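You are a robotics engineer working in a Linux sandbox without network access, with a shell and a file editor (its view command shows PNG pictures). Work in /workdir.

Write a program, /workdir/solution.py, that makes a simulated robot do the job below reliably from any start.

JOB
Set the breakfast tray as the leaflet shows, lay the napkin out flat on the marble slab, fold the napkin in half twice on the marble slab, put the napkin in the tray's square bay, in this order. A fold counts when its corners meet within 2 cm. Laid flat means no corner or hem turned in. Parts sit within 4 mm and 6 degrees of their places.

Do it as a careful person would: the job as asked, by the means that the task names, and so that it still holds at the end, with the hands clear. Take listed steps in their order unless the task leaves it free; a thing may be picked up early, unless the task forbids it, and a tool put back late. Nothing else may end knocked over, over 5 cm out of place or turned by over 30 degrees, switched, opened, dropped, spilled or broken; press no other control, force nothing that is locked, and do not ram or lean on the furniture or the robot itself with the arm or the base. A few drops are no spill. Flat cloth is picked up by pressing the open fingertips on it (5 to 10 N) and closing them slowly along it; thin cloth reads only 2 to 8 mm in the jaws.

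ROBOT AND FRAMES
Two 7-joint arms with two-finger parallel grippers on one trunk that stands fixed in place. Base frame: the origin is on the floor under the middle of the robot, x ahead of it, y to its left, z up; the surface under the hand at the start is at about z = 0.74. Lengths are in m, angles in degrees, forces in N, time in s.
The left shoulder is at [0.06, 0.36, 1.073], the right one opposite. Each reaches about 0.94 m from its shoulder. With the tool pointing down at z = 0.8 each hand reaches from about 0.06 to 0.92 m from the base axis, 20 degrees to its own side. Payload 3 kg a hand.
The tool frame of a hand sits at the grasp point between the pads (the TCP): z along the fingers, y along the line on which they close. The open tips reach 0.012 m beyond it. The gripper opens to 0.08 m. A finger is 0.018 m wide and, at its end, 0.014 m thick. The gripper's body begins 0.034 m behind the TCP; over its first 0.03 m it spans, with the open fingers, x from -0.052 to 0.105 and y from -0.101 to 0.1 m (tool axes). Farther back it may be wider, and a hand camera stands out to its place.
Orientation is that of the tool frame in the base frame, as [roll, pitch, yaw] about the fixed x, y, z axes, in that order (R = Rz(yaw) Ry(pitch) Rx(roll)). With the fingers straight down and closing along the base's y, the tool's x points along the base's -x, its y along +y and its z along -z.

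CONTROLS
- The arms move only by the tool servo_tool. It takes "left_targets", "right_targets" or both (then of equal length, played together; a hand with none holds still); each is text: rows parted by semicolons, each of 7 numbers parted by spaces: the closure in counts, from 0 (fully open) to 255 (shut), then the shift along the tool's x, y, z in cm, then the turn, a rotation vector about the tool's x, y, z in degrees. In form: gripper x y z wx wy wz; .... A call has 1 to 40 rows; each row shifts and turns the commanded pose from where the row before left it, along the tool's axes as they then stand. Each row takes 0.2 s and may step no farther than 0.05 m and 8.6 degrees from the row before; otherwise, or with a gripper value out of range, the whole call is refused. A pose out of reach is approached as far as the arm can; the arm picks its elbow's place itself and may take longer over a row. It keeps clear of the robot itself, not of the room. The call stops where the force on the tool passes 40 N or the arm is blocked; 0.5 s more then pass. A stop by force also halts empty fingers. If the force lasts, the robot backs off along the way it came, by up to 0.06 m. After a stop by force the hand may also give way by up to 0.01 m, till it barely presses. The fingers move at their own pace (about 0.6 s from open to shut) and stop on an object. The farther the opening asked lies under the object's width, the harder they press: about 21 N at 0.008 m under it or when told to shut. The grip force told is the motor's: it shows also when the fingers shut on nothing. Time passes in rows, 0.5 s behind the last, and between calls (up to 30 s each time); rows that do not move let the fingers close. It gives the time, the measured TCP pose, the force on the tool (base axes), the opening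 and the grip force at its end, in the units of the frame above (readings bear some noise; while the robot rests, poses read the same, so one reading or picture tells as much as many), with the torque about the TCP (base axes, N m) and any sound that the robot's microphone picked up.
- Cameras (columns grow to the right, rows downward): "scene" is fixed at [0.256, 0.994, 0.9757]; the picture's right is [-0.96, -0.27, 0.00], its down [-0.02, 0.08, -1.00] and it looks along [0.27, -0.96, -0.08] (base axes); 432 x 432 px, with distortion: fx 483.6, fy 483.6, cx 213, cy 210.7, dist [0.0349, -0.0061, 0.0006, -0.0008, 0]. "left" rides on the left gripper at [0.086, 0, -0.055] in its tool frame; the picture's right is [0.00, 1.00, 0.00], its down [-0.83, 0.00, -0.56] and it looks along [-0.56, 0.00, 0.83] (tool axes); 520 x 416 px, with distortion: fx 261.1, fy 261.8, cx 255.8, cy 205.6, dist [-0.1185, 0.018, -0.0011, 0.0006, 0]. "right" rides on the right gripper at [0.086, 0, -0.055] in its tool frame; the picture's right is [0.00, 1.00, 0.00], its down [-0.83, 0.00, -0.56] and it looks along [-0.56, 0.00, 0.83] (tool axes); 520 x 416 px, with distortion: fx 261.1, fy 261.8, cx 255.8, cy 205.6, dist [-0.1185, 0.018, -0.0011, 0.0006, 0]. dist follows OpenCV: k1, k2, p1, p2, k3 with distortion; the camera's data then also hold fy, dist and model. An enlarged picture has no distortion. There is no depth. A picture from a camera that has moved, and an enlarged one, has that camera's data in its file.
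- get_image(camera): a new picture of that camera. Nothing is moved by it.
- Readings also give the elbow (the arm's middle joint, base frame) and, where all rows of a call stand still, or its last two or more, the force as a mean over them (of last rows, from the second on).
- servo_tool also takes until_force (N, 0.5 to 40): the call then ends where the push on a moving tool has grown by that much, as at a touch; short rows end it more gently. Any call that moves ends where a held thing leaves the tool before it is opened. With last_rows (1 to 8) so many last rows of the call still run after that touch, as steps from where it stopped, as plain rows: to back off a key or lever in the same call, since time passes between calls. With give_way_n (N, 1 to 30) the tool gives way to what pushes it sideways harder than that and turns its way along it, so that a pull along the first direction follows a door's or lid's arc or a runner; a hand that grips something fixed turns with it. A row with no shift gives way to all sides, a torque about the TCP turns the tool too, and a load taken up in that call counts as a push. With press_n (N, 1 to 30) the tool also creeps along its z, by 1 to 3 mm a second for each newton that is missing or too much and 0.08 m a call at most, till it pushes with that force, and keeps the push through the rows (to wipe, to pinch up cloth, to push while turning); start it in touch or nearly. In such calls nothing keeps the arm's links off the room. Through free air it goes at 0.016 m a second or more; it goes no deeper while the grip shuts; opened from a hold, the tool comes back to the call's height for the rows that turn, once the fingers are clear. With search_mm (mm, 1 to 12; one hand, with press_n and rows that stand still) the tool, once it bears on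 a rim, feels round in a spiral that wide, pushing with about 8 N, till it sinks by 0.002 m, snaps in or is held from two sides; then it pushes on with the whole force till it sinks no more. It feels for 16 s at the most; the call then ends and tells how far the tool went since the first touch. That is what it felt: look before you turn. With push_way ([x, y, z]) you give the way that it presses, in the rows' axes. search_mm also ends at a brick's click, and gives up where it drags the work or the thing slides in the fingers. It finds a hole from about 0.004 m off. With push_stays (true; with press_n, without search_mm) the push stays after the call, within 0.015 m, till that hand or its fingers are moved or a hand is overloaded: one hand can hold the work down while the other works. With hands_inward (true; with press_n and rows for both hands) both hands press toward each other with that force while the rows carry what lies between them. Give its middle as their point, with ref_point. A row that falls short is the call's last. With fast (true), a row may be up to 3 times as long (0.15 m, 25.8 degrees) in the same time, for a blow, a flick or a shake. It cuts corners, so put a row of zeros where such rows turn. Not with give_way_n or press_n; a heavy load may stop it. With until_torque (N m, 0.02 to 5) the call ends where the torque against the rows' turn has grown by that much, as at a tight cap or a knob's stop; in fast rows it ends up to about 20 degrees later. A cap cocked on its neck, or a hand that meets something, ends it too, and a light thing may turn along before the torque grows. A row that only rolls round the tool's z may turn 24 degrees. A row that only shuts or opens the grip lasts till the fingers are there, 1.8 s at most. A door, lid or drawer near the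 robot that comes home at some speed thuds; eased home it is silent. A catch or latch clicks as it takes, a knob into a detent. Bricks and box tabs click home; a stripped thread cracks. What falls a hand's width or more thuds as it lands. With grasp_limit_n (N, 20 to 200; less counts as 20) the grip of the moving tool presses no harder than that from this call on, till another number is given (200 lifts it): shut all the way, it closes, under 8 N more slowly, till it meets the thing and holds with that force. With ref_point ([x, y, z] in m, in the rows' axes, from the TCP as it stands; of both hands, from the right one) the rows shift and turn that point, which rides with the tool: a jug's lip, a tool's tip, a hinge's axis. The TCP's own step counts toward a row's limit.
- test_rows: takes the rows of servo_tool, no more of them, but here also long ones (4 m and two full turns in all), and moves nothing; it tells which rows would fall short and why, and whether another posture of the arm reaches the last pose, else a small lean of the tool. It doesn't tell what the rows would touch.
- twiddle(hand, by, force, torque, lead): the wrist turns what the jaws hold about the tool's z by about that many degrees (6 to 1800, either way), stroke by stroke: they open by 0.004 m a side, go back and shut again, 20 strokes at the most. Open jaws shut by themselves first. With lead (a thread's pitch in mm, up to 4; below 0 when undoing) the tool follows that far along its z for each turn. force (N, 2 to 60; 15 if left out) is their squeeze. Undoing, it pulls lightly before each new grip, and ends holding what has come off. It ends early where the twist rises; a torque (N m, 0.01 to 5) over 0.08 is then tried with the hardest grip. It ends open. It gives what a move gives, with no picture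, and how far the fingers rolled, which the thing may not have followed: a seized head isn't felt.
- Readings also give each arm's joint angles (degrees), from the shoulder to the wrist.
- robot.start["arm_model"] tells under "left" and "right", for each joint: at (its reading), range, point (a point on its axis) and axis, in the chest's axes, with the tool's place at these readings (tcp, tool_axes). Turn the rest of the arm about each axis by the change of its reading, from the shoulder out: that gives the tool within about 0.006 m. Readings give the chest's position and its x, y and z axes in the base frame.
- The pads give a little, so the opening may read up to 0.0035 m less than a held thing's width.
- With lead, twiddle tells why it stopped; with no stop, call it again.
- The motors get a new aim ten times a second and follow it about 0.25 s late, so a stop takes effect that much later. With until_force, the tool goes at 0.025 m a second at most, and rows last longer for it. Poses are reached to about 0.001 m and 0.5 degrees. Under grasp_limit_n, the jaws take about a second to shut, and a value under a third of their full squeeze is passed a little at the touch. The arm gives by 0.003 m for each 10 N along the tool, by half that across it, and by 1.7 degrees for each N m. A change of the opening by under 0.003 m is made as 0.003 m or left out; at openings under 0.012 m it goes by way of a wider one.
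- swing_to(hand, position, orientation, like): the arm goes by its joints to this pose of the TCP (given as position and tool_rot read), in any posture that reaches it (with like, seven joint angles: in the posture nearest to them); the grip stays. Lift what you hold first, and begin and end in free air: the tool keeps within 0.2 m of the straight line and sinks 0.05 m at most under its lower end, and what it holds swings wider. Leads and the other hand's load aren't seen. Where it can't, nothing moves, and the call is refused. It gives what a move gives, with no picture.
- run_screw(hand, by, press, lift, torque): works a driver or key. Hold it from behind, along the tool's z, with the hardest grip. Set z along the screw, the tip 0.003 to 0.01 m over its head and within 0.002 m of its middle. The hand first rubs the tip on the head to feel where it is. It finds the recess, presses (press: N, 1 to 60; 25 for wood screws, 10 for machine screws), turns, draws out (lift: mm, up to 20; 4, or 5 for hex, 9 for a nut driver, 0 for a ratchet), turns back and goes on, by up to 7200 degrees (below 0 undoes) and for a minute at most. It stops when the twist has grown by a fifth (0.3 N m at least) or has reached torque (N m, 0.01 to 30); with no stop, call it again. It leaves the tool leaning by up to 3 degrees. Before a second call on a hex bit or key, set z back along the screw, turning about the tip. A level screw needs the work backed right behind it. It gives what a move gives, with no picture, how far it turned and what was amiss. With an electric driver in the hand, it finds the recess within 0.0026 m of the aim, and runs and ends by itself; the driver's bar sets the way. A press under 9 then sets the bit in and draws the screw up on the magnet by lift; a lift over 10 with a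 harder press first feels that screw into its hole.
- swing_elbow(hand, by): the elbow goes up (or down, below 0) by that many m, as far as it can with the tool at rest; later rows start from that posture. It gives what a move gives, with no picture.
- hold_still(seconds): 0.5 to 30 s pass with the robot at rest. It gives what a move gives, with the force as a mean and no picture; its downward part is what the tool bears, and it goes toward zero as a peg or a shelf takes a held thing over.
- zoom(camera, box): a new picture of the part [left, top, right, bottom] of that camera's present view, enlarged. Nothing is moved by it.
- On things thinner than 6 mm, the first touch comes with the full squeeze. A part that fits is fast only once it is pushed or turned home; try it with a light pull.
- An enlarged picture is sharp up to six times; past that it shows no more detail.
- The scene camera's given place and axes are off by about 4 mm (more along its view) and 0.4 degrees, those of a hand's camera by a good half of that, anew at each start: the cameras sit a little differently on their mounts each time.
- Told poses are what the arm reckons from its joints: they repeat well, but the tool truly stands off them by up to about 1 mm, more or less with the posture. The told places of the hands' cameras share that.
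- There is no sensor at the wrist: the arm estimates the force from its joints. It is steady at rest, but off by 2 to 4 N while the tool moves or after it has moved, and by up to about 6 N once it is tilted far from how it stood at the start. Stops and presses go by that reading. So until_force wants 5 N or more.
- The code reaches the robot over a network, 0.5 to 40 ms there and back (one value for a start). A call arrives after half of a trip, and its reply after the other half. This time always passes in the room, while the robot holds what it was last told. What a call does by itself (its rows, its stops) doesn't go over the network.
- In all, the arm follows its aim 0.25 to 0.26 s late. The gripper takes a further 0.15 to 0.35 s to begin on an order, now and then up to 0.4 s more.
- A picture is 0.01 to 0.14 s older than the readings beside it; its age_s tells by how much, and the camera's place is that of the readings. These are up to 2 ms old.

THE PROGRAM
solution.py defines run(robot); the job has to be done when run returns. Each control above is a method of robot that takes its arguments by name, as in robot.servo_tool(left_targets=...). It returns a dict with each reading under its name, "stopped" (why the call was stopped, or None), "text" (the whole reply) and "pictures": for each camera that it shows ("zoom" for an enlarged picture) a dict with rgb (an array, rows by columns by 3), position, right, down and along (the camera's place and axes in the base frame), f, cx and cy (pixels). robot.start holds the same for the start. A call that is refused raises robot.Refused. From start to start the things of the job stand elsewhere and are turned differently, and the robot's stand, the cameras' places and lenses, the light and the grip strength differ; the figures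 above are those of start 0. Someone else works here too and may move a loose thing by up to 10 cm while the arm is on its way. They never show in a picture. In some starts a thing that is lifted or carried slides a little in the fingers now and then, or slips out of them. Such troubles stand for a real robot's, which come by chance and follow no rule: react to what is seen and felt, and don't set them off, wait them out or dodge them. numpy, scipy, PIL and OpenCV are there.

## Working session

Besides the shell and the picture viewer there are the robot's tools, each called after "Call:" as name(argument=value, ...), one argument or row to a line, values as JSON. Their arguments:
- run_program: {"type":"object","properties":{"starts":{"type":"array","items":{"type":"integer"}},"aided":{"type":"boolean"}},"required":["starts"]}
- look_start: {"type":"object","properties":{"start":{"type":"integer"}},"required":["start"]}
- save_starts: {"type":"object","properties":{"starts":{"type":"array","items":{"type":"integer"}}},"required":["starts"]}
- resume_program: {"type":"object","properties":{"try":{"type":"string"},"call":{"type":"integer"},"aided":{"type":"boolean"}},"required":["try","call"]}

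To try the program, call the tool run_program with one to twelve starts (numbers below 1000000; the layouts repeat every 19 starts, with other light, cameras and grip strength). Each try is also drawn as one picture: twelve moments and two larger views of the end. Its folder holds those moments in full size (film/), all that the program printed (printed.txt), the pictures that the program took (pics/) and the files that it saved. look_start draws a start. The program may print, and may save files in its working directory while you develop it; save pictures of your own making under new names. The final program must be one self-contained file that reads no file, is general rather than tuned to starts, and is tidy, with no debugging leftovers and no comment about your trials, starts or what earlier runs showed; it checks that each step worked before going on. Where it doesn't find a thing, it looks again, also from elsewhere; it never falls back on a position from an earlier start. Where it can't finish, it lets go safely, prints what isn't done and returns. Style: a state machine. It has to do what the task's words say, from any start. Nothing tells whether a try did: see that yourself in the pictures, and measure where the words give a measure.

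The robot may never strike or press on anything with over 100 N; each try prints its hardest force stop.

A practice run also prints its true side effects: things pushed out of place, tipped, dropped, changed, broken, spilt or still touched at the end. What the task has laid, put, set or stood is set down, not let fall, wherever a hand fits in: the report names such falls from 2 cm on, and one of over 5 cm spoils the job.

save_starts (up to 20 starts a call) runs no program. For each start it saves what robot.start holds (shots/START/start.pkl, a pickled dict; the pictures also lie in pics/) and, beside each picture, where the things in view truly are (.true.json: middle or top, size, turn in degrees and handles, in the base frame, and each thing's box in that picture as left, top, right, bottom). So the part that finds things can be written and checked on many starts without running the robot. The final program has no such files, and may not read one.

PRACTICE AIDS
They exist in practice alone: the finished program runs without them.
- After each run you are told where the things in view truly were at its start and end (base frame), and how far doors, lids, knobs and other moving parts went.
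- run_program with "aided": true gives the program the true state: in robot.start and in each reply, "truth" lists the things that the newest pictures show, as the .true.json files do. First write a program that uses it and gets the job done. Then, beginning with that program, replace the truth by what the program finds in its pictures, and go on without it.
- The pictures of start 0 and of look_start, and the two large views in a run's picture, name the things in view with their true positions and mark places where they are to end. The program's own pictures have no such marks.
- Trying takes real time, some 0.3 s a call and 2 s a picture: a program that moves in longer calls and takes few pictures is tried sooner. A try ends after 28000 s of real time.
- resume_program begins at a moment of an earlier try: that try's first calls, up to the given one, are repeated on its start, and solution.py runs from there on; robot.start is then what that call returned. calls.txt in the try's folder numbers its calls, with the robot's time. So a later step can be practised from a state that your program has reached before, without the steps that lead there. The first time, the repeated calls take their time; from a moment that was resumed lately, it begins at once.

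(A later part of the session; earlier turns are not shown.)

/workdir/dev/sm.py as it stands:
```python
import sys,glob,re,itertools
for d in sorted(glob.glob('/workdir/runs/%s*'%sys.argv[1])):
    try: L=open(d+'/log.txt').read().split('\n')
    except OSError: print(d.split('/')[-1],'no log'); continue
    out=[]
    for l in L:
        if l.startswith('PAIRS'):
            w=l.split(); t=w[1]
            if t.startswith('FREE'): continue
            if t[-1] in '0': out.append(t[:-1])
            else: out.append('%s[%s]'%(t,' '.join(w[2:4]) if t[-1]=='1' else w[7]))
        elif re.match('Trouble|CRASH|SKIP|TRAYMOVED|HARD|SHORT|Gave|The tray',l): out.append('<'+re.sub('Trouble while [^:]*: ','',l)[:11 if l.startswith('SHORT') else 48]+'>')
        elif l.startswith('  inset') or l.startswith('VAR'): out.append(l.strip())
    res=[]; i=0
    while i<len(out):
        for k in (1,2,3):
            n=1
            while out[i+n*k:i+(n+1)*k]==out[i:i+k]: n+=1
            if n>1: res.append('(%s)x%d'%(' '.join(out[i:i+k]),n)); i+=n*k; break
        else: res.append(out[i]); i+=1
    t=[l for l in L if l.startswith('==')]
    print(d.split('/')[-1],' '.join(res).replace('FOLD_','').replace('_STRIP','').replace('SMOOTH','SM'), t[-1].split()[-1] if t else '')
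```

Call:
run_program(
  starts=[190,191,192,194,195,196,200,201,203,205,207,208],
  aided=true,
)

```text
start 190: the program ran to its end; ended at 865 s after 491 calls; force stops 1, the hardest at 43 N; side effects: none; picture: runs/058_start190/film.png
truly, at the start (base frame, m): blue coffee beaker middle [0.46, 0.215, 0.773], turned 96.0 degrees; small honey pot middle [0.704, 0.304, 0.766], turned 170.0 degrees; yellow egg cup middle [0.799, 0.211, 0.763], turned -121.0 degrees; boiled egg middle [0.585, 0.213, 0.767], turned -59.0 degrees; salt shaker middle [0.571, 0.343, 0.769], turned -16.0 degrees; pepper shaker middle [0.379, 0.354, 0.769], turned -150.0 degrees; green butter pot middle [0.323, 0.207, 0.754], turned -157.0 degrees; napkin middle [0.409, -0.063, 0.755], its own corners [[0.443, -0.031, 0.741], [0.498, -0.092, 0.759], [0.437, -0.183, 0.741], [0.303, 0.031, 0.743]], 33% lying open; marble slab top [0.495, -0.06, 0.74], turned 90.0 degrees; tray's square bay top [0.421, -0.406, 0.747], turned -90.0 degrees; wooden egg rest middle [0.46, 0.32, 0.749], turned -90.0 degrees; breakfast leaflet middle [0.738, -0.061, 0.873], turned -94.0 degrees; red feeder roof middle [0.525, 0.5, 0.78], turned 0.0 degrees; fat ball middle [0.355, 0.45, 0.781], turned -90.0 degrees; breakfast tray middle [0.488, -0.406, 0.756], turned -90.0 degrees; fat ball middle [0.355, 0.53, 0.781], turned -90.0 degrees
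truly, at the end (base frame, m): blue coffee beaker middle [0.459, 0.277, 0.773], turned 101.0 degrees; small honey pot middle [0.704, 0.304, 0.766], turned 170.0 degrees; yellow egg cup middle [0.799, 0.211, 0.763], turned -121.0 degrees; boiled egg middle [0.573, 0.273, 0.761], turned -39.0 degrees; salt shaker middle [0.571, 0.343, 0.769], turned -16.0 degrees; pepper shaker middle [0.379, 0.354, 0.769], turned -150.0 degrees; green butter pot middle [0.323, 0.273, 0.754], turned -157.0 degrees; napkin middle [0.42, -0.4, 0.75], its own corners [[0.353, -0.319, 0.748], [0.344, -0.321, 0.748], [0.343, -0.319, 0.748], [0.344, -0.328, 0.757]], 26% lying open; marble slab top [0.495, -0.06, 0.74], turned 90.0 degrees; tray's square bay top [0.421, -0.406, 0.747], turned -90.0 degrees; breakfast tray middle [0.488, -0.406, 0.756], turned -90.0 degrees; level float middle [0.44, -0.605, 0.785], turned -90.0 degrees; slotted plant pot middle [0.355, -0.61, 0.771], turned -90.0 degrees; slotted plant pot middle [0.355, -0.693, 0.771], turned -90.0 degrees; fat ball middle [0.355, 0.53, 0.781], turned -90.0 degrees; fat ball middle [0.355, 0.61, 0.781], turned -90.0 degrees

start 191: the program ran to its end; ended at 509 s after 295 calls; force stops 0; side effects: none; picture: runs/058_start191/film.png
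truly, at the start (base frame, m): blue coffee beaker middle [0.672, 0.2, 0.773], turned -5.0 degrees; small honey pot middle [0.672, 0.307, 0.766], turned 75.0 degrees; yellow egg cup middle [0.588, 0.185, 0.763], turned -89.0 degrees; boiled egg middle [0.45, 0.362, 0.767], turned 161.0 degrees; salt shaker middle [0.512, 0.217, 0.769], turned 134.0 degrees; pepper shaker middle [0.744, 0.307, 0.769], turned 138.0 degrees; green butter pot middle [0.451, 0.226, 0.754], turned -135.0 degrees; napkin middle [0.537, -0.094, 0.753], its own corners [[0.565, -0.07, 0.74], [0.629, -0.139, 0.75], [0.541, -0.24, 0.741], [0.404, -0.033, 0.742]], 35% lying open; marble slab top [0.595, -0.06, 0.74], turned 90.0 degrees; tray's square bay top [0.521, -0.406, 0.747], turned -90.0 degrees; wooden egg rest middle [0.56, 0.32, 0.749], turned -90.0 degrees; breakfast tray middle [0.588, -0.406, 0.756], turned -90.0 degrees; fat ball middle [0.455, 0.45, 0.781], turned -90.0 degrees; breakfast leaflet middle [0.821, -0.058, 0.873], turned -88.0 degrees; red feeder roof middle [0.625, 0.5, 0.78], turned 0.0 degrees; fat ball middle [0.455, 0.53, 0.781], turned -90.0 degrees
truly, at the end (base frame, m): blue coffee beaker middle [0.674, 0.277, 0.773], turned -12.0 degrees; small honey pot middle [0.671, 0.327, 0.766], turned 78.0 degrees; yellow egg cup middle [0.589, 0.278, 0.763], turned -89.0 degrees; boiled egg middle [0.45, 0.362, 0.767], turned 161.0 degrees; salt shaker middle [0.513, 0.283, 0.755], turned 164.0 degrees; pepper shaker middle [0.744, 0.307, 0.769], turned 138.0 degrees; green butter pot middle [0.45, 0.271, 0.754], turned -134.0 degrees; napkin middle [0.521, -0.403, 0.75], its own corners [[0.446, -0.322, 0.753], [0.443, -0.327, 0.751], [0.444, -0.326, 0.751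], [0.445, -0.328, 0.755]], 26% lying open; marble slab top [0.595, -0.06, 0.74], turned 90.0 degrees; tray's square bay top [0.521, -0.406, 0.747], turned -90.0 degrees; fat ball middle [0.455, 0.53, 0.781], turned -90.0 degrees; fat ball middle [0.455, 0.61, 0.781], turned -90.0 degrees; slotted plant pot middle [0.455, -0.61, 0.771], turned -90.0 degrees; fat ball middle [0.455, 0.45, 0.781], turned -90.0 degrees; level float middle [0.54, -0.605, 0.785], turned -90.0 degrees; slotted plant pot middle [0.455, -0.693, 0.771], turned -90.0 degrees

start 192: the program ran to its end; ended at 854 s after 412 calls; force stops 2, the hardest at 40 N; side effects: none; picture: runs/058_start192/film.png
truly, at the start (base frame, m): blue coffee beaker middle [0.672, 0.186, 0.773], turned 3.0 degrees; small honey pot middle [0.627, 0.346, 0.766], turned 31.0 degrees; yellow egg cup middle [0.807, 0.224, 0.763], turned 154.0 degrees; boiled egg middle [0.515, 0.178, 0.767], turned 150.0 degrees; salt shaker middle [0.61, 0.202, 0.769], turned -177.0 degrees; pepper shaker middle [0.435, 0.189, 0.769], turned -88.0 degrees; green butter pot middle [0.377, 0.278, 0.754], turned 22.0 degrees; napkin middle [0.513, -0.109, 0.757], its own corners [[0.552, -0.064, 0.741], [0.596, -0.12, 0.759], [0.563, -0.176, 0.749], [0.392, -0.033, 0.741]], 31% lying open; marble slab top [0.545, -0.06, 0.74], turned 90.0 degrees; tray's square bay top [0.471, -0.406, 0.747], turned -90.0 degrees; breakfast tray middle [0.538, -0.406, 0.756], turned -90.0 degrees; wooden egg rest middle [0.51, 0.32, 0.749], turned -90.0 degrees; fat ball middle [0.405, 0.45, 0.781], turned -90.0 degrees; breakfast leaflet middle [0.826, -0.055, 0.873], turned -89.0 degrees; red feeder roof middle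 [0.575, 0.5, 0.78], turned 0.0 degrees; fat ball middle [0.405, 0.53, 0.781], turned -90.0 degrees
truly, at the end (base frame, m): blue coffee beaker middle [0.672, 0.285, 0.773], turned 10.0 degrees; yellow egg cup middle [0.807, 0.224, 0.763], turned 154.0 degrees; salt shaker middle [0.613, 0.29, 0.755], turned -176.0 degrees; green butter pot middle [0.377, 0.278, 0.754], turned 22.0 degrees; napkin middle [0.462, -0.014, 0.741], its own corners [[0.621, 0.15, 0.749], [0.623, -0.166, 0.747], [0.302, -0.176, 0.739], [0.305, 0.143, 0.732]], 97% lying open; marble slab top [0.545, -0.06, 0.74], turned 90.0 degrees; tray's square bay top [0.471, -0.406, 0.747], turned -90.0 degrees; breakfast tray middle [0.538, -0.406, 0.756], turned -90.0 degrees

start 194: the program ran to its end; ended at 453 s after 257 calls; force stops 0; side effects: none; picture: runs/058_start194/film.png
truly, at the start (base frame, m): blue coffee beaker middle [0.742, 0.414, 0.773], turned -73.0 degrees; small honey pot middle [0.644, 0.435, 0.766], turned 94.0 degrees; yellow egg cup middle [0.421, 0.345, 0.763], turned 30.0 degrees; boiled egg middle [0.739, 0.501, 0.767], turned 53.0 degrees; salt shaker middle [0.387, 0.495, 0.769], turned -3.0 degrees; pepper shaker middle [0.602, 0.37, 0.769], turned 33.0 degrees; green butter pot middle [0.365, 0.44, 0.754], turned 70.0 degrees; napkin middle [0.522, 0.062, 0.757], its own corners [[0.542, 0.096, 0.741], [0.621, 0.05, 0.767], [0.554, -0.043, 0.741], [0.385, 0.116, 0.741]], 37% lying open; marble slab top [0.545, 0.09, 0.74], turned 90.0 degrees; tray's square bay top [0.471, -0.256, 0.747], turned -90.0 degrees; breakfast leaflet middle [0.787, 0.093, 0.873], turned -92.0 degrees; wooden egg rest middle [0.51, 0.47, 0.749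], turned -90.0 degrees; breakfast tray middle [0.538, -0.256, 0.756], turned -90.0 degrees; fat ball middle [0.405, 0.6, 0.781], turned -90.0 degrees; red feeder roof middle [0.575, 0.65, 0.78], turned 0.0 degrees; fat ball middle [0.405, 0.68, 0.781], turned -90.0 degrees
truly, at the end (base frame, m): blue coffee beaker middle [0.742, 0.414, 0.773], turned -73.0 degrees; small honey pot middle [0.644, 0.435, 0.766], turned 94.0 degrees; boiled egg middle [0.739, 0.501, 0.767], turned 53.0 degrees; salt shaker middle [0.387, 0.495, 0.769], turned -3.0 degrees; pepper shaker middle [0.602, 0.419, 0.769], turned 33.0 degrees; green butter pot middle [0.365, 0.44, 0.754], turned 70.0 degrees; napkin middle [0.468, -0.249, 0.749], its own corners [[0.396, -0.167, 0.749], [0.387, -0.173, 0.749], [0.385, -0.176, 0.748], [0.4, -0.171, 0.755]], 26% lying open; marble slab top [0.545, 0.09, 0.74], turned 90.0 degrees; tray's square bay top [0.471, -0.256, 0.747], turned -90.0 degrees; fat ball middle [0.405, 0.6, 0.781], turned -90.0 degrees; slotted plant pot middle [0.405, -0.543, 0.771], turned -90.0 degrees; slotted plant pot middle [0.405, -0.626, 0.771], turned -90.0 degrees; fat ball middle [0.405, 0.68, 0.781], turned -90.0 degrees; slotted plant pot middle [0.405, -0.46, 0.771], turned -90.0 degrees; parsley seedling middle [0.405, -0.703, 0.787], turned -90.0 degrees; level float middle [0.49, -0.455, 0.785], turned -90.0 degrees

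start 195: the program ran to its end; ended at 767 s after 417 calls; force stops 0; side effects: none; picture: runs/058_start195/film.png
truly, at the start (base frame, m): blue coffee beaker middle [0.81, 0.248, 0.773], turned 38.0 degrees; small honey pot middle [0.751, 0.333, 0.766], turned -120.0 degrees; yellow egg cup middle [0.634, 0.227, 0.763], turned -93.0 degrees; boiled egg middle [0.71, 0.234, 0.767], turned -140.0 degrees; salt shaker middle [0.544, 0.224, 0.769], turned 178.0 degrees; pepper shaker middle [0.489, 0.233, 0.769], turned -145.0 degrees; green butter pot middle [0.444, 0.177, 0.754], turned 81.0 degrees; napkin middle [0.638, -0.044, 0.756], its own corners [[0.654, -0.016, 0.741], [0.733, -0.039, 0.743], [0.705, -0.144, 0.742], [0.497, 0.008, 0.741]], 34% lying open; marble slab top [0.645, -0.06, 0.74], turned 90.0 degrees; tray's square bay top [0.571, -0.406, 0.747], turned -90.0 degrees; wooden egg rest middle [0.61, 0.32, 0.749], turned -90.0 degrees; fat ball middle [0.505, 0.45, 0.781], turned -90.0 degrees; breakfast tray middle [0.638, -0.406, 0.756], turned -90.0 degrees; red feeder roof middle [0.675, 0.5, 0.78], turned 0.0 degrees; fat ball middle [0.505, 0.53, 0.781], turned -90.0 degrees; slotted plant pot middle [0.505, -0.61, 0.771], turned -90.0 degrees
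truly, at the end (base frame, m): blue coffee beaker middle [0.81, 0.248, 0.773], turned 38.0 degrees; small honey pot middle [0.751, 0.333, 0.766], turned -120.0 degrees; yellow egg cup middle [0.633, 0.278, 0.763], turned -89.0 degrees; boiled egg middle [0.713, 0.279, 0.76], turned 163.0 degrees; salt shaker middle [0.55, 0.288, 0.755], turned 175.0 degrees; pepper shaker middle [0.487, 0.268, 0.769], turned -142.0 degrees; green butter pot middle [0.442, 0.272, 0.754], turned 87.0 degrees; napkin middle [0.57, -0.401, 0.75], its own corners [[0.505, -0.314, 0.75], [0.491, -0.321, 0.757], [0.491, -0.32, 0.748], [0.502, -0.321, 0.751]], 26% lying open; marble slab top [0.645, -0.06, 0.74], turned 90.0 degrees; tray's square bay top [0.571, -0.406, 0.747], turned -90.0 degrees; fat ball middle [0.505, 0.53, 0.781], turned -90.0 degrees; fat ball middle [0.505, 0.61, 0.781], turned -90.0 degrees; slotted plant pot middle [0.505, -0.61, 0.771], turned -90.0 degrees; fat ball middle [0.505, 0.45, 0.781], turned -90.0 degrees; slotted plant pot middle [0.505, -0.693, 0.771], turned -90.0 degrees; short roof peg middle [0.5, 0.697, 0.767], turned -90.0 degrees

start 196: the program ran to its end; ended at 475 s after 266 calls; force stops 0; side effects: none; picture: runs/058_start196/film.png
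truly, at the start (base frame, m): blue coffee beaker middle [0.737, 0.303, 0.773], turned 148.0 degrees; small honey pot middle [0.827, 0.339, 0.766], turned 22.0 degrees; yellow egg cup middle [0.624, 0.276, 0.763], turned 163.0 degrees; boiled egg middle [0.533, 0.246, 0.767], turned 13.0 degrees; salt shaker middle [0.69, 0.405, 0.769], turned -18.0 degrees; pepper shaker middle [0.488, 0.315, 0.769], turned 83.0 degrees; green butter pot middle [0.478, 0.37, 0.754], turned 176.0 degrees; napkin middle [0.621, -0.013, 0.755], its own corners [[0.653, 0.0, 0.741], [0.675, -0.08, 0.741], [0.563, -0.176, 0.741], [0.544, 0.111, 0.741]], 40% lying open; marble slab top [0.645, -0.01, 0.74], turned 90.0 degrees; tray's square bay top [0.571, -0.356, 0.747], turned -90.0 degrees; fat ball middle [0.505, 0.66, 0.781], turned -90.0 degrees; fat ball middle [0.505, 0.58, 0.781], turned -90.0 degrees; short roof peg middle [0.5, 0.747, 0.767], turned -90.0 degrees; short roof peg middle [0.545, 0.747, 0.767], turned -90.0 degrees; fat ball middle [0.505, 0.5, 0.781], turned -90.0 degrees; breakfast tray middle [0.638, -0.356, 0.756], turned -90.0 degrees
truly, at the end (base frame, m): blue coffee beaker middle [0.74, 0.312, 0.773], turned 142.0 degrees; small honey pot middle [0.827, 0.339, 0.766], turned 22.0 degrees; yellow egg cup middle [0.623, 0.323, 0.763], turned 156.0 degrees; boiled egg middle [0.528, 0.318, 0.761], turned -20.0 degrees; salt shaker middle [0.69, 0.405, 0.769], turned -18.0 degrees; pepper shaker middle [0.488, 0.315, 0.769], turned 83.0 degrees; green butter pot middle [0.478, 0.37, 0.754], turned 176.0 degrees; napkin middle [0.563, -0.358, 0.75], its own corners [[0.481, -0.283, 0.753], [0.482, -0.284, 0.752], [0.482, -0.283, 0.751], [0.485, -0.291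, 0.752]], 26% lying open; marble slab top [0.645, -0.01, 0.74], turned 90.0 degrees; tray's square bay top [0.571, -0.356, 0.747], turned -90.0 degrees; fat ball middle [0.505, 0.58, 0.781], turned -90.0 degrees; slotted plant pot middle [0.505, -0.56, 0.771], turned -90.0 degrees; fat ball middle [0.505, 0.5, 0.781], turned -90.0 degrees; fat ball middle [0.505, 0.66, 0.781], turned -90.0 degrees; slotted plant pot middle [0.505, -0.643, 0.771], turned -90.0 degrees; level float middle [0.59, -0.555, 0.785], turned -90.0 degrees

start 200: the program ran to its end; ended at 524 s after 288 calls; force stops 0; side effects: none; picture: runs/058_start200/film.png
truly, at the start (base frame, m): blue coffee beaker middle [0.683, 0.288, 0.773], turned -123.0 degrees; small honey pot middle [0.837, 0.403, 0.766], turned -150.0 degrees; yellow egg cup middle [0.565, 0.287, 0.763], turned -112.0 degrees; boiled egg middle [0.578, 0.421, 0.772], turned -108.0 degrees; salt shaker middle [0.663, 0.413, 0.769], turned 47.0 degrees; pepper shaker middle [0.763, 0.352, 0.769], turned 172.0 degrees; green butter pot middle [0.411, 0.303, 0.754], turned -161.0 degrees; napkin middle [0.606, 0.014, 0.755], its own corners [[0.626, 0.041, 0.741], [0.688, -0.016, 0.741], [0.604, -0.111, 0.741], [0.472, 0.086, 0.741]], 37% lying open; marble slab top [0.595, 0.04, 0.74], turned 90.0 degrees; tray's square bay top [0.521, -0.306, 0.747], turned -90.0 degrees; breakfast tray middle [0.588, -0.306, 0.756], turned -90.0 degrees; wooden egg rest middle [0.578, 0.421, 0.749], turned -108.0 degrees; fat ball middle [0.455, 0.55, 0.781], turned -90.0 degrees; level float middle [0.54, -0.505, 0.785], turned -90.0 degrees; slotted plant pot middle [0.455, -0.51, 0.771], turned -90.0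 degrees; cork stopper middle [0.615, -0.503, 0.765], turned -90.0 degrees
truly, at the end (base frame, m): blue coffee beaker middle [0.683, 0.376, 0.773], turned -146.0 degrees; small honey pot middle [0.837, 0.403, 0.766], turned -150.0 degrees; yellow egg cup middle [0.563, 0.376, 0.763], turned -107.0 degrees; boiled egg middle [0.578, 0.421, 0.772], turned -108.0 degrees; salt shaker middle [0.663, 0.413, 0.769], turned 47.0 degrees; pepper shaker middle [0.763, 0.352, 0.769], turned 172.0 degrees; green butter pot middle [0.41, 0.372, 0.754], turned -156.0 degrees; napkin middle [0.52, -0.299, 0.749], its own corners [[0.45, -0.213, 0.75], [0.44, -0.221, 0.75], [0.446, -0.219, 0.749], [0.449, -0.219, 0.751]], 26% lying open; marble slab top [0.595, 0.04, 0.74], turned 90.0 degrees; tray's square bay top [0.521, -0.306, 0.747], turned -90.0 degrees; fat ball middle [0.455, 0.55, 0.781], turned -90.0 degrees; slotted plant pot middle [0.455, -0.593, 0.771], turned -90.0 degrees; fat ball middle [0.455, 0.63, 0.781], turned -90.0 degrees; slotted plant pot middle [0.455, -0.51, 0.771], turned -90.0 degrees; slotted plant pot middle [0.455, -0.676, 0.771], turned -90.0 degrees; level float middle [0.54, -0.505, 0.785], turned -90.0 degrees

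start 201: the program ran to its end; ended at 856 s after 442 calls; force stops 0; side effects: none; picture: runs/058_start201/film.png
truly, at the start (base frame, m): blue coffee beaker middle [0.659, 0.195, 0.773], turned -113.0 degrees; small honey pot middle [0.793, 0.238, 0.766], turned 173.0 degrees; yellow egg cup middle [0.545, 0.133, 0.763], turned 20.0 degrees; boiled egg middle [0.455, 0.139, 0.767], turned -95.0 degrees; salt shaker middle [0.344, 0.288, 0.769], turned -51.0 degrees; pepper shaker middle [0.437, 0.24, 0.769], turned -164.0 degrees; green butter pot middle [0.372, 0.205, 0.754], turned -31.0 degrees; napkin middle [0.489, -0.18, 0.757], its own corners [[0.507, -0.141, 0.741], [0.588, -0.185, 0.768], [0.512, -0.279, 0.741], [0.342, -0.117, 0.741]], 36% lying open; marble slab top [0.545, -0.11, 0.74], turned 90.0 degrees; tray's square bay top [0.471, -0.456, 0.747], turned -90.0 degrees; breakfast tray middle [0.538, -0.456, 0.756], turned -90.0 degrees; wooden egg rest middle [0.51, 0.27, 0.749], turned -90.0 degrees; red feeder roof middle [0.575, 0.45, 0.78], turned 0.0 degrees; fat ball middle [0.405, 0.4, 0.781], turned -90.0 degrees; breakfast leaflet middle [0.834, -0.031, 0.873], turned -91.0 degrees; fat ball middle [0.405, 0.48, 0.781], turned -90.0 degrees
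truly, at the end (base frame, m): blue coffee beaker middle [0.662, 0.228, 0.773], turned -124.0 degrees; small honey pot middle [0.793, 0.238, 0.766], turned 173.0 degrees; yellow egg cup middle [0.543, 0.223, 0.763], turned 20.0 degrees; boiled egg middle [0.423, 0.216, 0.761], turned -116.0 degrees; salt shaker middle [0.344, 0.288, 0.769], turned -51.0 degrees; pepper shaker middle [0.437, 0.249, 0.769], turned -179.0 degrees; green butter pot middle [0.372, 0.205, 0.754], turned -31.0 degrees; napkin middle [0.491, -0.061, 0.742], its own corners [[0.657, -0.212, 0.741], [0.357, -0.21, 0.75], [0.327, 0.094, 0.744], [0.636, 0.094, 0.75]], 94% lying open; marble slab top [0.545, -0.11, 0.74], turned 90.0 degrees; tray's square bay top [0.471, -0.456, 0.747], turned -90.0 degrees; fat ball middle [0.405, 0.56, 0.781], turned -90.0 degrees; fat ball middle [0.405, 0.48, 0.781], turned -90.0 degrees; short roof peg middle [0.4, 0.647, 0.767], turned -90.0 degrees; short roof peg middle [0.445, 0.647, 0.767], turned -90.0 degrees; fat ball middle [0.405, 0.4, 0.781], turned -90.0 degrees; red feeder roof middle [0.575, 0.45, 0.78], turned 0.0 degrees

start 203: the program ran to its end; ended at 772 s after 415 calls; force stops 0; side effects: none; picture: runs/058_start203/film.png
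truly, at the start (base frame, m): blue coffee beaker middle [0.455, 0.23, 0.773], turned 37.0 degrees; small honey pot middle [0.634, 0.225, 0.766], turned 140.0 degrees; yellow egg cup middle [0.715, 0.355, 0.763], turned -48.0 degrees; boiled egg middle [0.717, 0.281, 0.767], turned -85.0 degrees; salt shaker middle [0.364, 0.322, 0.769], turned -137.0 degrees; pepper shaker middle [0.538, 0.195, 0.769], turned -79.0 degrees; green butter pot middle [0.547, 0.247, 0.754], turned -87.0 degrees; napkin middle [0.476, -0.088, 0.756], its own corners [[0.509, -0.056, 0.741], [0.575, -0.097, 0.741], [0.463, -0.225, 0.741], [0.383, 0.0, 0.741]], 35% lying open; marble slab top [0.545, -0.06, 0.74], turned 90.0 degrees; tray's square bay top [0.471, -0.406, 0.747], turned -90.0 degrees; wooden egg rest middle [0.51, 0.32, 0.749], turned -90.0 degrees; breakfast tray middle [0.538, -0.406, 0.756], turned -90.0 degrees; red feeder roof middle [0.575, 0.5, 0.78], turned 0.0 degrees; fat ball middle [0.405, 0.45, 0.781], turned -90.0 degrees; breakfast leaflet middle [0.811, -0.051, 0.873], turned -90.0 degrees; fat ball middle [0.405, 0.53, 0.781], turned -90.0 degrees
truly, at the end (base frame, m): blue coffee beaker middle [0.454, 0.277, 0.773], turned 35.0 degrees; small honey pot middle [0.633, 0.277, 0.766], turned 143.0 degrees; yellow egg cup middle [0.715, 0.355, 0.763], turned -48.0 degrees; boiled egg middle [0.717, 0.281, 0.767], turned -85.0 degrees; salt shaker middle [0.364, 0.322, 0.769], turned -137.0 degrees; green butter pot middle [0.551, 0.276, 0.754], turned -100.0 degrees; napkin middle [0.472, -0.402, 0.75], its own corners [[0.396, -0.327, 0.748], [0.389, -0.331, 0.748], [0.396, -0.32, 0.748], [0.398, -0.334, 0.766]], 25% lying open; marble slab top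 [0.545, -0.06, 0.74], turned 90.0 degrees; tray's square bay top [0.471, -0.406, 0.747], turned -90.0 degrees; fat ball middle [0.405, 0.53, 0.781], turned -90.0 degrees; fat ball middle [0.405, 0.61, 0.781], turned -90.0 degrees; slotted plant pot middle [0.405, -0.61, 0.771], turned -90.0 degrees; fat ball middle [0.405, 0.45, 0.781], turned -90.0 degrees; level float middle [0.49, -0.605, 0.785], turned -90.0 degrees; slotted plant pot middle [0.405, -0.693, 0.771], turned -90.0 degrees; short roof peg middle [0.4, 0.697, 0.767], turned -90.0 degrees

start 205: the program ran to its end; ended at 576 s after 328 calls; force stops 0; side effects: none; picture: runs/058_start205/film.png
truly, at the start (base frame, m): blue coffee beaker middle [0.661, 0.289, 0.773], turned -142.0 degrees; small honey pot middle [0.759, 0.391, 0.766], turned 10.0 degrees; yellow egg cup middle [0.574, 0.337, 0.763], turned -82.0 degrees; boiled egg middle [0.626, 0.428, 0.767], turned 114.0 degrees; salt shaker middle [0.39, 0.299, 0.769], turned 5.0 degrees; pepper shaker middle [0.396, 0.397, 0.769], turned -24.0 degrees; green butter pot middle [0.471, 0.315, 0.754], turned -175.0 degrees; napkin middle [0.533, 0.043, 0.756], its own corners [[0.548, 0.079, 0.741], [0.623, 0.043, 0.746], [0.57, -0.077, 0.741], [0.401, 0.103, 0.742]], 35% lying open; marble slab top [0.545, 0.04, 0.74], turned 90.0 degrees; tray's square bay top [0.471, -0.306, 0.747], turned -90.0 degrees; breakfast leaflet middle [0.821, 0.035, 0.873], turned -88.0 degrees; breakfast tray middle [0.538, -0.306, 0.756], turned -90.0 degrees; wooden egg rest middle [0.51, 0.42, 0.749], turned -90.0 degrees; fat ball middle [0.405, 0.55, 0.781], turned -90.0 degrees; red feeder roof middle [0.575, 0.6, 0.78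], turned 0.0 degrees; clear sight tube middle [0.635, -0.505, 0.774], turned -90.0 degrees
truly, at the end (base frame, m): blue coffee beaker middle [0.66, 0.377, 0.773], turned -146.0 degrees; small honey pot middle [0.759, 0.391, 0.766], turned 10.0 degrees; yellow egg cup middle [0.573, 0.379, 0.763], turned -87.0 degrees; boiled egg middle [0.626, 0.428, 0.767], turned 114.0 degrees; salt shaker middle [0.39, 0.369, 0.769], turned 7.0 degrees; pepper shaker middle [0.397, 0.398, 0.769], turned -23.0 degrees; green butter pot middle [0.471, 0.371, 0.754], turned -179.0 degrees; napkin middle [0.466, -0.302, 0.75], its own corners [[0.387, -0.224, 0.75], [0.385, -0.226, 0.749], [0.385, -0.226, 0.748], [0.39, -0.239, 0.755]], 26% lying open; marble slab top [0.545, 0.04, 0.74], turned 90.0 degrees; tray's square bay top [0.471, -0.306, 0.747], turned -90.0 degrees; fat ball middle [0.405, 0.55, 0.781], turned -90.0 degrees; fat ball middle [0.405, 0.63, 0.781], turned -90.0 degrees; slotted plant pot middle [0.405, -0.593, 0.771], turned -90.0 degrees; slotted plant pot middle [0.405, -0.51, 0.771], turned -90.0 degrees; level float middle [0.49, -0.505, 0.785], turned -90.0 degrees; slotted plant pot middle [0.405, -0.676, 0.771], turned -90.0 degrees

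start 207: the program ran to its end; ended at 479 s after 271 calls; force stops 1, the hardest at 71 N; side effects: none; picture: runs/058_start207/film.png
truly, at the start (base frame, m): blue coffee beaker middle [0.843, 0.279, 0.773], turned 122.0 degrees; small honey pot middle [0.499, 0.259, 0.766], turned -169.0 degrees; yellow egg cup middle [0.472, 0.397, 0.763], turned 13.0 degrees; boiled egg middle [0.417, 0.307, 0.767], turned -101.0 degrees; salt shaker middle [0.711, 0.322, 0.769], turned 44.0 degrees; pepper shaker middle [0.677, 0.232, 0.769], turned -154.0 degrees; green butter pot middle [0.438, 0.235, 0.754], turned -13.0 degrees; napkin middle [0.575, 0.016, 0.756], its own corners [[0.622, 0.049, 0.741], [0.648, -0.031, 0.758], [0.57, -0.116, 0.741], [0.498, 0.133, 0.741]], 34% lying open; marble slab top [0.595, -0.01, 0.74], turned 90.0 degrees; tray's square bay top [0.521, -0.356, 0.747], turned -90.0 degrees; wooden egg rest middle [0.56, 0.37, 0.749], turned -90.0 degrees; fat ball middle [0.455, 0.5, 0.781], turned -90.0 degrees; breakfast leaflet middle [0.858, 0.004, 0.873], turned -82.0 degrees; breakfast tray middle [0.588, -0.356, 0.756], turned -90.0 degrees; fat ball middle [0.455, 0.58, 0.781], turned -90.0 degrees; red feeder roof middle [0.625, 0.55, 0.78], turned 0.0 degrees
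truly, at the end (base frame, m): small honey pot middle [0.498, 0.327, 0.766], turned -169.0 degrees; yellow egg cup middle [0.472, 0.397, 0.763], turned 13.0 degrees; boiled egg middle [0.39, 0.344, 0.761], turned -154.0 degrees; green butter pot middle [0.437, 0.322, 0.754], turned -15.0 degrees; napkin middle [0.517, -0.343, 0.75], its own corners [[0.443, -0.264, 0.751], [0.437, -0.265, 0.749], [0.436, -0.267, 0.748], [0.444, -0.269, 0.756]], 26% lying open; marble slab top [0.595, -0.01, 0.74], turned 90.0 degrees; tray's square bay top [0.521, -0.356, 0.747], turned -90.0 degrees; fat ball middle [0.455, 0.58, 0.781], turned -90.0 degrees; slotted plant pot middle [0.455, -0.56, 0.771], turned -90.0 degrees; fat ball middle [0.455, 0.5, 0.781], turned -90.0 degrees; fat ball middle [0.455, 0.66, 0.781], turned -90.0 degrees; slotted plant pot middle [0.455, -0.643, 0.771], turned -90.0 degrees; level float middle [0.54, -0.555, 0.785], turned -90.0 degrees; slotted plant pot middle [0.455, -0.726, 0.771], turned -90.0 degrees; red feeder roof middle [0.625, 0.55, 0.78], turned 0.0 degrees; cork stopper middle [0.615, -0.553, 0.765], turned -90.0 degrees

start 208: the program ran to its end; ended at 869 s after 442 calls; force stops 1, the hardest at 40 N; side effects: none; picture: runs/058_start208/film.png
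truly, at the start (base frame, m): blue coffee beaker middle [0.81, 0.336, 0.773], turned -60.0 degrees; small honey pot middle [0.698, 0.419, 0.766], turned 13.0 degrees; yellow egg cup middle [0.609, 0.336, 0.763], turned -156.0 degrees; boiled egg middle [0.48, 0.309, 0.767], turned -82.0 degrees; salt shaker middle [0.486, 0.374, 0.769], turned -62.0 degrees; pepper shaker middle [0.541, 0.292, 0.769], turned -85.0 degrees; green butter pot middle [0.466, 0.456, 0.754], turned -93.0 degrees; napkin middle [0.575, 0.027, 0.756], its own corners [[0.606, 0.074, 0.741], [0.681, 0.019, 0.746], [0.603, -0.067, 0.741], [0.444, 0.108, 0.742]], 35% lying open; marble slab top [0.595, 0.04, 0.74], turned 90.0 degrees; tray's square bay top [0.521, -0.306, 0.747], turned -90.0 degrees; wooden egg rest middle [0.56, 0.42, 0.749], turned -90.0 degrees; breakfast tray middle [0.588, -0.306, 0.756], turned -90.0 degrees; fat ball middle [0.455, 0.55, 0.781], turned -90.0 degrees; red feeder roof middle [0.625, 0.6, 0.78], turned 0.0 degrees; breakfast leaflet middle [0.83, 0.056, 0.873], turned -94.0 degrees; level float middle [0.54, -0.505, 0.785], turned -90.0 degrees
truly, at the end (base frame, m): blue coffee beaker middle [0.81, 0.336, 0.773], turned -60.0 degrees; small honey pot middle [0.698, 0.419, 0.766], turned 13.0 degrees; yellow egg cup middle [0.608, 0.377, 0.763], turned -157.0 degrees; boiled egg middle [0.48, 0.379, 0.762], turned -59.0 degrees; salt shaker middle [0.488, 0.419, 0.769], turned -67.0 degrees; pepper shaker middle [0.541, 0.386, 0.755], turned 16.0 degrees; green butter pot middle [0.466, 0.456, 0.754], turned -93.0 degrees; napkin middle [0.555, 0.053, 0.75], its own corners [[0.509, -0.093, 0.751], [0.54, 0.053, 0.741], [0.63, 0.247, 0.746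], [0.549, 0.068, 0.741]], 31% lying open; tray's square bay top [0.521, -0.306, 0.747], turned -90.0 degrees; wooden egg rest middle [0.56, 0.437, 0.749], turned -107.0 degrees; breakfast leaflet middle [0.849, 0.069, 0.873], turned -102.0 degrees; slotted plant pot middle [0.455, -0.593, 0.771], turned -90.0 degrees; slotted plant pot middle [0.455, -0.51, 0.771], turned -90.0 degrees; slotted plant pot middle [0.455, -0.676, 0.771], turned -90.0 degrees; level float middle [0.54, -0.505, 0.785], turned -90.0 degrees; parsley seedling middle [0.455, -0.753, 0.787], turned -90.0 degrees
```

```bash
cd /workdir; python3 dev/sm.py 058; python3 dev/sc2.py 058; python3 dev/f1.py 1 058; python3 dev/f2.py 058; grep -H "^HARD" runs/058*/log.txt | cut -c1-200; grep -H -B3 "^Trouble" runs/058*/log.txt | cut -c1-170 | grep -E "Trouble|intool" 
```

```text
058_start190 (SPREAD)x2 (SM)x2 OFFER HANG_OUT MIDDLE SM OFFER FOLD1[11/11 19/14] OFFER1[11/11 20/16] OFFER1[10/10 19/18] (<the napkin's end was not well caught.>)x2 OFFER1[8/7 11/11] OFFER1[8/8 11/11] FOLD2[17/14] OFFER2[16/13] stow[16/14] stow[16/13] stow[15/11] stow[16/13] STOW2[16/13] <Gave up: time> 832.7
058_start191 SPREAD MIDDLE SM OFFER FOLD1[1/1 2/2] (OFFER1[1/1 3/2])x2 FOLD2[8/8] OFFER2[7/7] stow[8/7] (stow[7/7])x2 stow[6/6] STOW2[6/6] <The tray is set, and the napkin lies folded in i> 505.3
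058_start192 <SHORT left > <HARD 116.1 {} stopped in row 14 (left hand): the> <SHORT left > <the left hand was stopped on its way (fell short> (SPREAD)x3 <HARD 394.3 {'press_n': 7} stopped in row 4 (righ> (SPREAD)x4 TURN OFFER HANG_OUT SM OFFER <Gave up: time> 832.8
058_start194 SPREAD SM OFFER FOLD1[14/14 15/5] OFFER1[9/9 14/4] OFFER1[9/9 13/4] FOLD2[21/20] OFFER2[21/20] (stow[21/20])x2 stow[20/19] stow[17/16] STOW2[17/16] <The tray is set, and the napkin lies folded in i> 447.3
058_start195 (SPREAD)x4 (SM)x2 OFFER MIDDLE OFFER FOLD1[6/6 14/1] OFFER1[7/7 12/2] OFFER1[5/5 13/4] FOLD2[18/16] OFFER2[18/16] stow[16/15] stow[17/16] stow[17/15] stow[18/16] STOW2[17/16] <The tray is set, and the napkin lies folded in i> 763.0
058_start196 <SHORT left > SPREAD SM OFFER FOLD1[1/1 6/5] OFFER1[2/2 6/5] <the napkin's end was not well caught.> FOLD2[8/8] OFFER2[8/8] stow[11/11] stow[10/10] stow[10/9] stow[9/9] STOW2[9/9] <The tray is set, and the napkin lies folded in i> 471.0
058_start200 <SHORT left > SPREAD SM OFFER FOLD1[5/5 7/6] OFFER1[6/6 8/8] OFFER1[6/6 7/7] FOLD2[13/13] OFFER2[14/14] (stow[14/14])x2 (stow[13/13])x2 STOW2[13/13] <The tray is set, and the napkin lies folded in i> 519.5
058_start201 SPREAD SM TURN SM OFFER HANG_OUT SM OFFER FOLD1[8/8 14/9] OFFER1[9/9 12/8] MIDDLE1[9/7 9/9] (SPREAD)x4 OFFER HANG_OUT <Gave up: time> 846.8
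058_start203 SPREAD TURN OFFER HANG_OUT (SM)x2 SPREAD SM OFFER FOLD1[9/9 10/8] OFFER1[9/9 10/8] OFFER1[9/8 9/9] FOLD2[25/17] OFFER2[26/18] (stow[24/16])x2 stow[18/10] stow[22/13] STOW2[23/14] <The tray is set, and the napkin lies folded in i> 768.6
058_start205 (<SHORT left >)x2 SPREAD OFFER HANG_OUT MIDDLE SM OFFER FOLD1[2/2 16/12] OFFER1[1/1 15/10] OFFER1[1/1 9/7] FOLD2[13/11] OFFER2[14/13] stow[14/12] stow[15/15] stow[13/12] stow[16/15] STOW2[16/15] <The tray is set, and the napkin lies folded in i> 570.2
058_start207 <SHORT left > <the left hand was stopped on its way (fell short> SPREAD SM OFFER FOLD1[5/5 7/3] OFFER1[4/4 7/4] OFFER1[4/4 6/2] FOLD2[13/10] OFFER2[12/9] (stow[13/10])x2 (stow[12/9])x2 STOW2[11/8] <The tray is set, and the napkin lies folded in i> 475.4
058_start208 <HARD 107.9 {} stopped in row 4 (left hand): the > <the napkin was not carried (stopped in row 8 (ri> SPREAD <the napkin slipped.> (SPREAD)x3 SM OFFER FOLD1[4/4 8/8] OFFER HANG_OUT MIDDLE (SPREAD)x3 <Gave up: time> 811.2
058_190 -20 end 20 ( 20   2   6) (  8 -11   0) | und (  4   1  26) (  5  -8   9) | 0.0019 [20.5 0. -4. ] [10.6 -8.7 14.3] | 
058_190 -20 end 28 ( 21   2 -17) (  8  -8 -23) | und ( -2  -6  41) (  8  -6  22) | 0.0022 [ 15.  -0.5 -13.7] [14.8 -1.3 3.2] | 
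058_190 -20 end 20 ( 20   2   2) ( 17  -5   1) | und (  1   2  26) ( -1   0  18) | 0.0024 [21.9 -0.3 -2.6] [23.6 -0.8 4.6] | 17/14
058_191 -30 end 20 ( 12  -0  -2) ( 10  -0  -4) | und (  5  -3  26) (  5  -2  20) | 0.0022 [14.6 0.5 -5.4] [17.1 -0.2 -0.3] | 8/8
058_194 -30 end 18 (  9  -1  11) (  7  -5  -1) | und (-11  -9  35) ( -2  -9  25) | 0.0022 [10.2 0.9 -6. ] [ 8.7 0.6 -1.4] | 21/20
058_195 -30 end 18 ( 17  -2   6) ( 13   1   6) | und (  8  -5  26) (  4  -1  21) | 0.0024 [11.8 -0.1 -4.1] [16.5 -0.4 2.1] | 18/16
058_196 -30 end 18 (  7   5   7) (  2   3   5) | und (  1   2  23) ( -3   1  18) | 0.002 [18.1 0.1 -2.1] [19.9 -0.7 5.3] | 
058_196 -30 end 23 ( 14   3   5) (  8   3   4) | und (  4   0  28) (  0   1  22) | 0.0022 [17.3 0. -6.6] [20.1 0.1 1.2] | 8/8
058_200 -30 end 18 ( 13  -9   6) (  9 -13   4) | und (  4 -12  29) ( -1 -14  22) | 0.0025 [12.2 -0.1 -4.8] [13.1 -0.6 4. ] | 13/13
058_203 -30 end 19 ( 16  14   8) ( 10  19   4) | und (  3  11  32) (  7  17  16) | 0.0023 [18.  0.6 -5.6] [25. -3.4 2.9] | 25/17
058_205 -30 end 19 ( 13   0   5) (  6  -2  -1) | und (  4  -2  26) (  2  -4  16) | 0.0024 [12.7 -0.2 -4.5] [13.8 -0.4 5.7] | 13/11
058_207 -30 end 22 ( 16  -5   7) ( 17  -7   1) | und (  1 -10  31) (  6 -11  26) | 0.0024 [11.5 -0.1 -3.8] [11.5 -0.1 -3.8] | 13/10
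058 190 gap( 12   8) est( 18  -4) z 6 drawn(  9  -2) inhand(  0  18) rel( 28  -8) || gap( 11   0) est(  9   5) z 8 drawn(  2  -2) inhand(  0  -7) rel( 30  -2)
058 191 gap( -1   2) est(  0   3) z 3 drawn(  4   0) inhand( -0  11) rel( 26  -2) || gap(  0  -1) est(  0   0) z10 drawn(  3  -3) inhand(  1 -13) rel( 29  -2)
058 194 gap(  5   1) est(  6  -3) z 6 drawn(  1   0) inhand(  1  12) rel( 26  -4) || gap( -5 -13) est(  8  -3) z21 drawn( 18  -2) inhand( -0 -14) rel( 27   1)
058 195 gap( -3   5) est(  2   2) z13 drawn(  4   6) inhand( -1   5) rel( 27   0) || gap(  0   1) est(  8  12) z 5 drawn(  8  -6) inhand( -0 -16) rel( 27   3)
058 196 gap(  1   5) est(  5   3) z11 drawn(  5   2) inhand( -1  15) rel( 29  -2) || gap(  0   1) est(  0   0) z10 drawn(  0   0) inhand(  0  -6) rel( 29  -3)
058 200 gap(  4   5) est(  7   4) z12 drawn(  8   2) inhand( -1  15) rel( 33  -3) || gap(  5   1) est(  6   4) z15 drawn(  9  -5) inhand( -1 -14) rel( 34   0)
058 201 gap( -7  -4) est( -3   1) z 5 drawn(  3   3) inhand(  0  -3) rel( 26   8) || gap(  5   7) est(  1   3) z 1 drawn(  1   1) inhand(  0  -7) rel( 31   5)
058 203 gap( -5   6) est(  0  -2) z 5 drawn(  5  -1) inhand(  0  12) rel( 25  -3) || gap(  8   5) est(  5  -1) z 5 drawn(  1  -1) inhand( -0  -6) rel( 32   7)
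058 205 gap(  6  10) est(  8   4) z 1 drawn(  1   1) inhand(  0  10) rel( 26   1) || gap( -1  -2) est( -2   1) z 1 drawn(  2   0) inhand(  0 -10) rel( 29   2)
058 207 gap(  3   0) est(  5  -6) z 8 drawn(  0   1) inhand(  1  10) rel( 27   1) || gap( -2  -5) est( -2   2) z 2 drawn(  6  -1) inhand(  1 -15) rel( 32   3)
058 208 gap(  2   3) est(  1  -1) z 1 drawn(  3   1) inhand(  1  12) rel( 28  -5) || gap( -1   8) est(  5   1) z 3 drawn(  3  -1) inhand(  1   9) rel( 19   0)
058_start190 fold ( -2   9) (  1   9) (-11   9)  bay ( -2   9) (  0  10) ( -9   9)
058_start191 fold ( -2   0) (  5  -3) (  0  -4)  bay ( -1   1) (  4  -2) ( -2  -1)
058_start194 fold (  7  -4) ( 14 -14) (  8 -18)  bay (  3  -2) (  9 -11) (  5 -15)
058_start195 fold ( -2   0) (  6 -14) ( -2 -10)  bay ( -1  -0) (  6 -14) ( -1 -11)
058_start196 fold ( -2  -1) ( -2   2) ( -8   2)  bay ( -1  -0) (  0   1) ( -8  -3)
058_start200 fold ( -2   6) (  7  -4) ( -1  -4)  bay ( -2   6) (  6  -4) (  0  -3)
058_start203 fold ( -5   7) (  9   2) ( -8  -2)  bay ( -4   7) (  7  -0) ( -7  -2)
058_start205 fold (  0   0) (  2  -3) (-10  -5)  bay (  0  -0) (  2  -2) (-13  -5)
058_start207 fold (  3  -2) (  3  -8) (  2 -10)  bay (  2  -1) (  3  -7) ( -2  -8)
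mean ( -1   2) (  5  -4) ( -3  -5) ( -1   2) (  4  -3) ( -4  -4)
sd   (  3   4) (  4   7) (  6   7) (  2   4) (  3   7) (  5   6)
runs/058_start192/log.txt:HARD 116.1 {} stopped in row 14 (left hand): the force on the tool passed its limit at 40 N (the readings are from after the stop); the commanded pose is now the me
runs/058_start192/log.txt:HARD 394.3 {'press_n': 7} stopped in row 4 (right hand): the force on the tool passed its limit at 40 N (the readings are from after the stop); the commanded pose is now the 
runs/058_start208/log.txt:HARD 107.9 {} stopped in row 4 (left hand): the force on the tool passed its limit at 40 N (the readings are from after the stop); the commanded pose is now the mea
runs/058_start190/log.txt-  intool right 0.0024
runs/058_start190/log.txt:Trouble while folding the napkin: the napkin's end was not well caught.
runs/058_start190/log.txt-  intool right 0.0
runs/058_start190/log.txt:Trouble while folding the napkin: the napkin's end was not well caught.
runs/058_start192/log.txt:Trouble while laying the napkin flat: the left hand was stopped on its way (fell short).
runs/058_start196/log.txt-  intool right 0.002
runs/058_start196/log.txt:Trouble while folding the napkin: the napkin's end was not well caught.
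runs/058_start207/log.txt:Trouble while looking at the napkin: the left hand was stopped on its way (fell short).
runs/058_start208/log.txt:Trouble while laying the napkin flat: the napkin was not carried (stopped in row 8 (right hand): the held thing left the tool; the commanded pos
runs/058_start208/log.txt:Trouble while laying the napkin flat: the napkin slipped.
```

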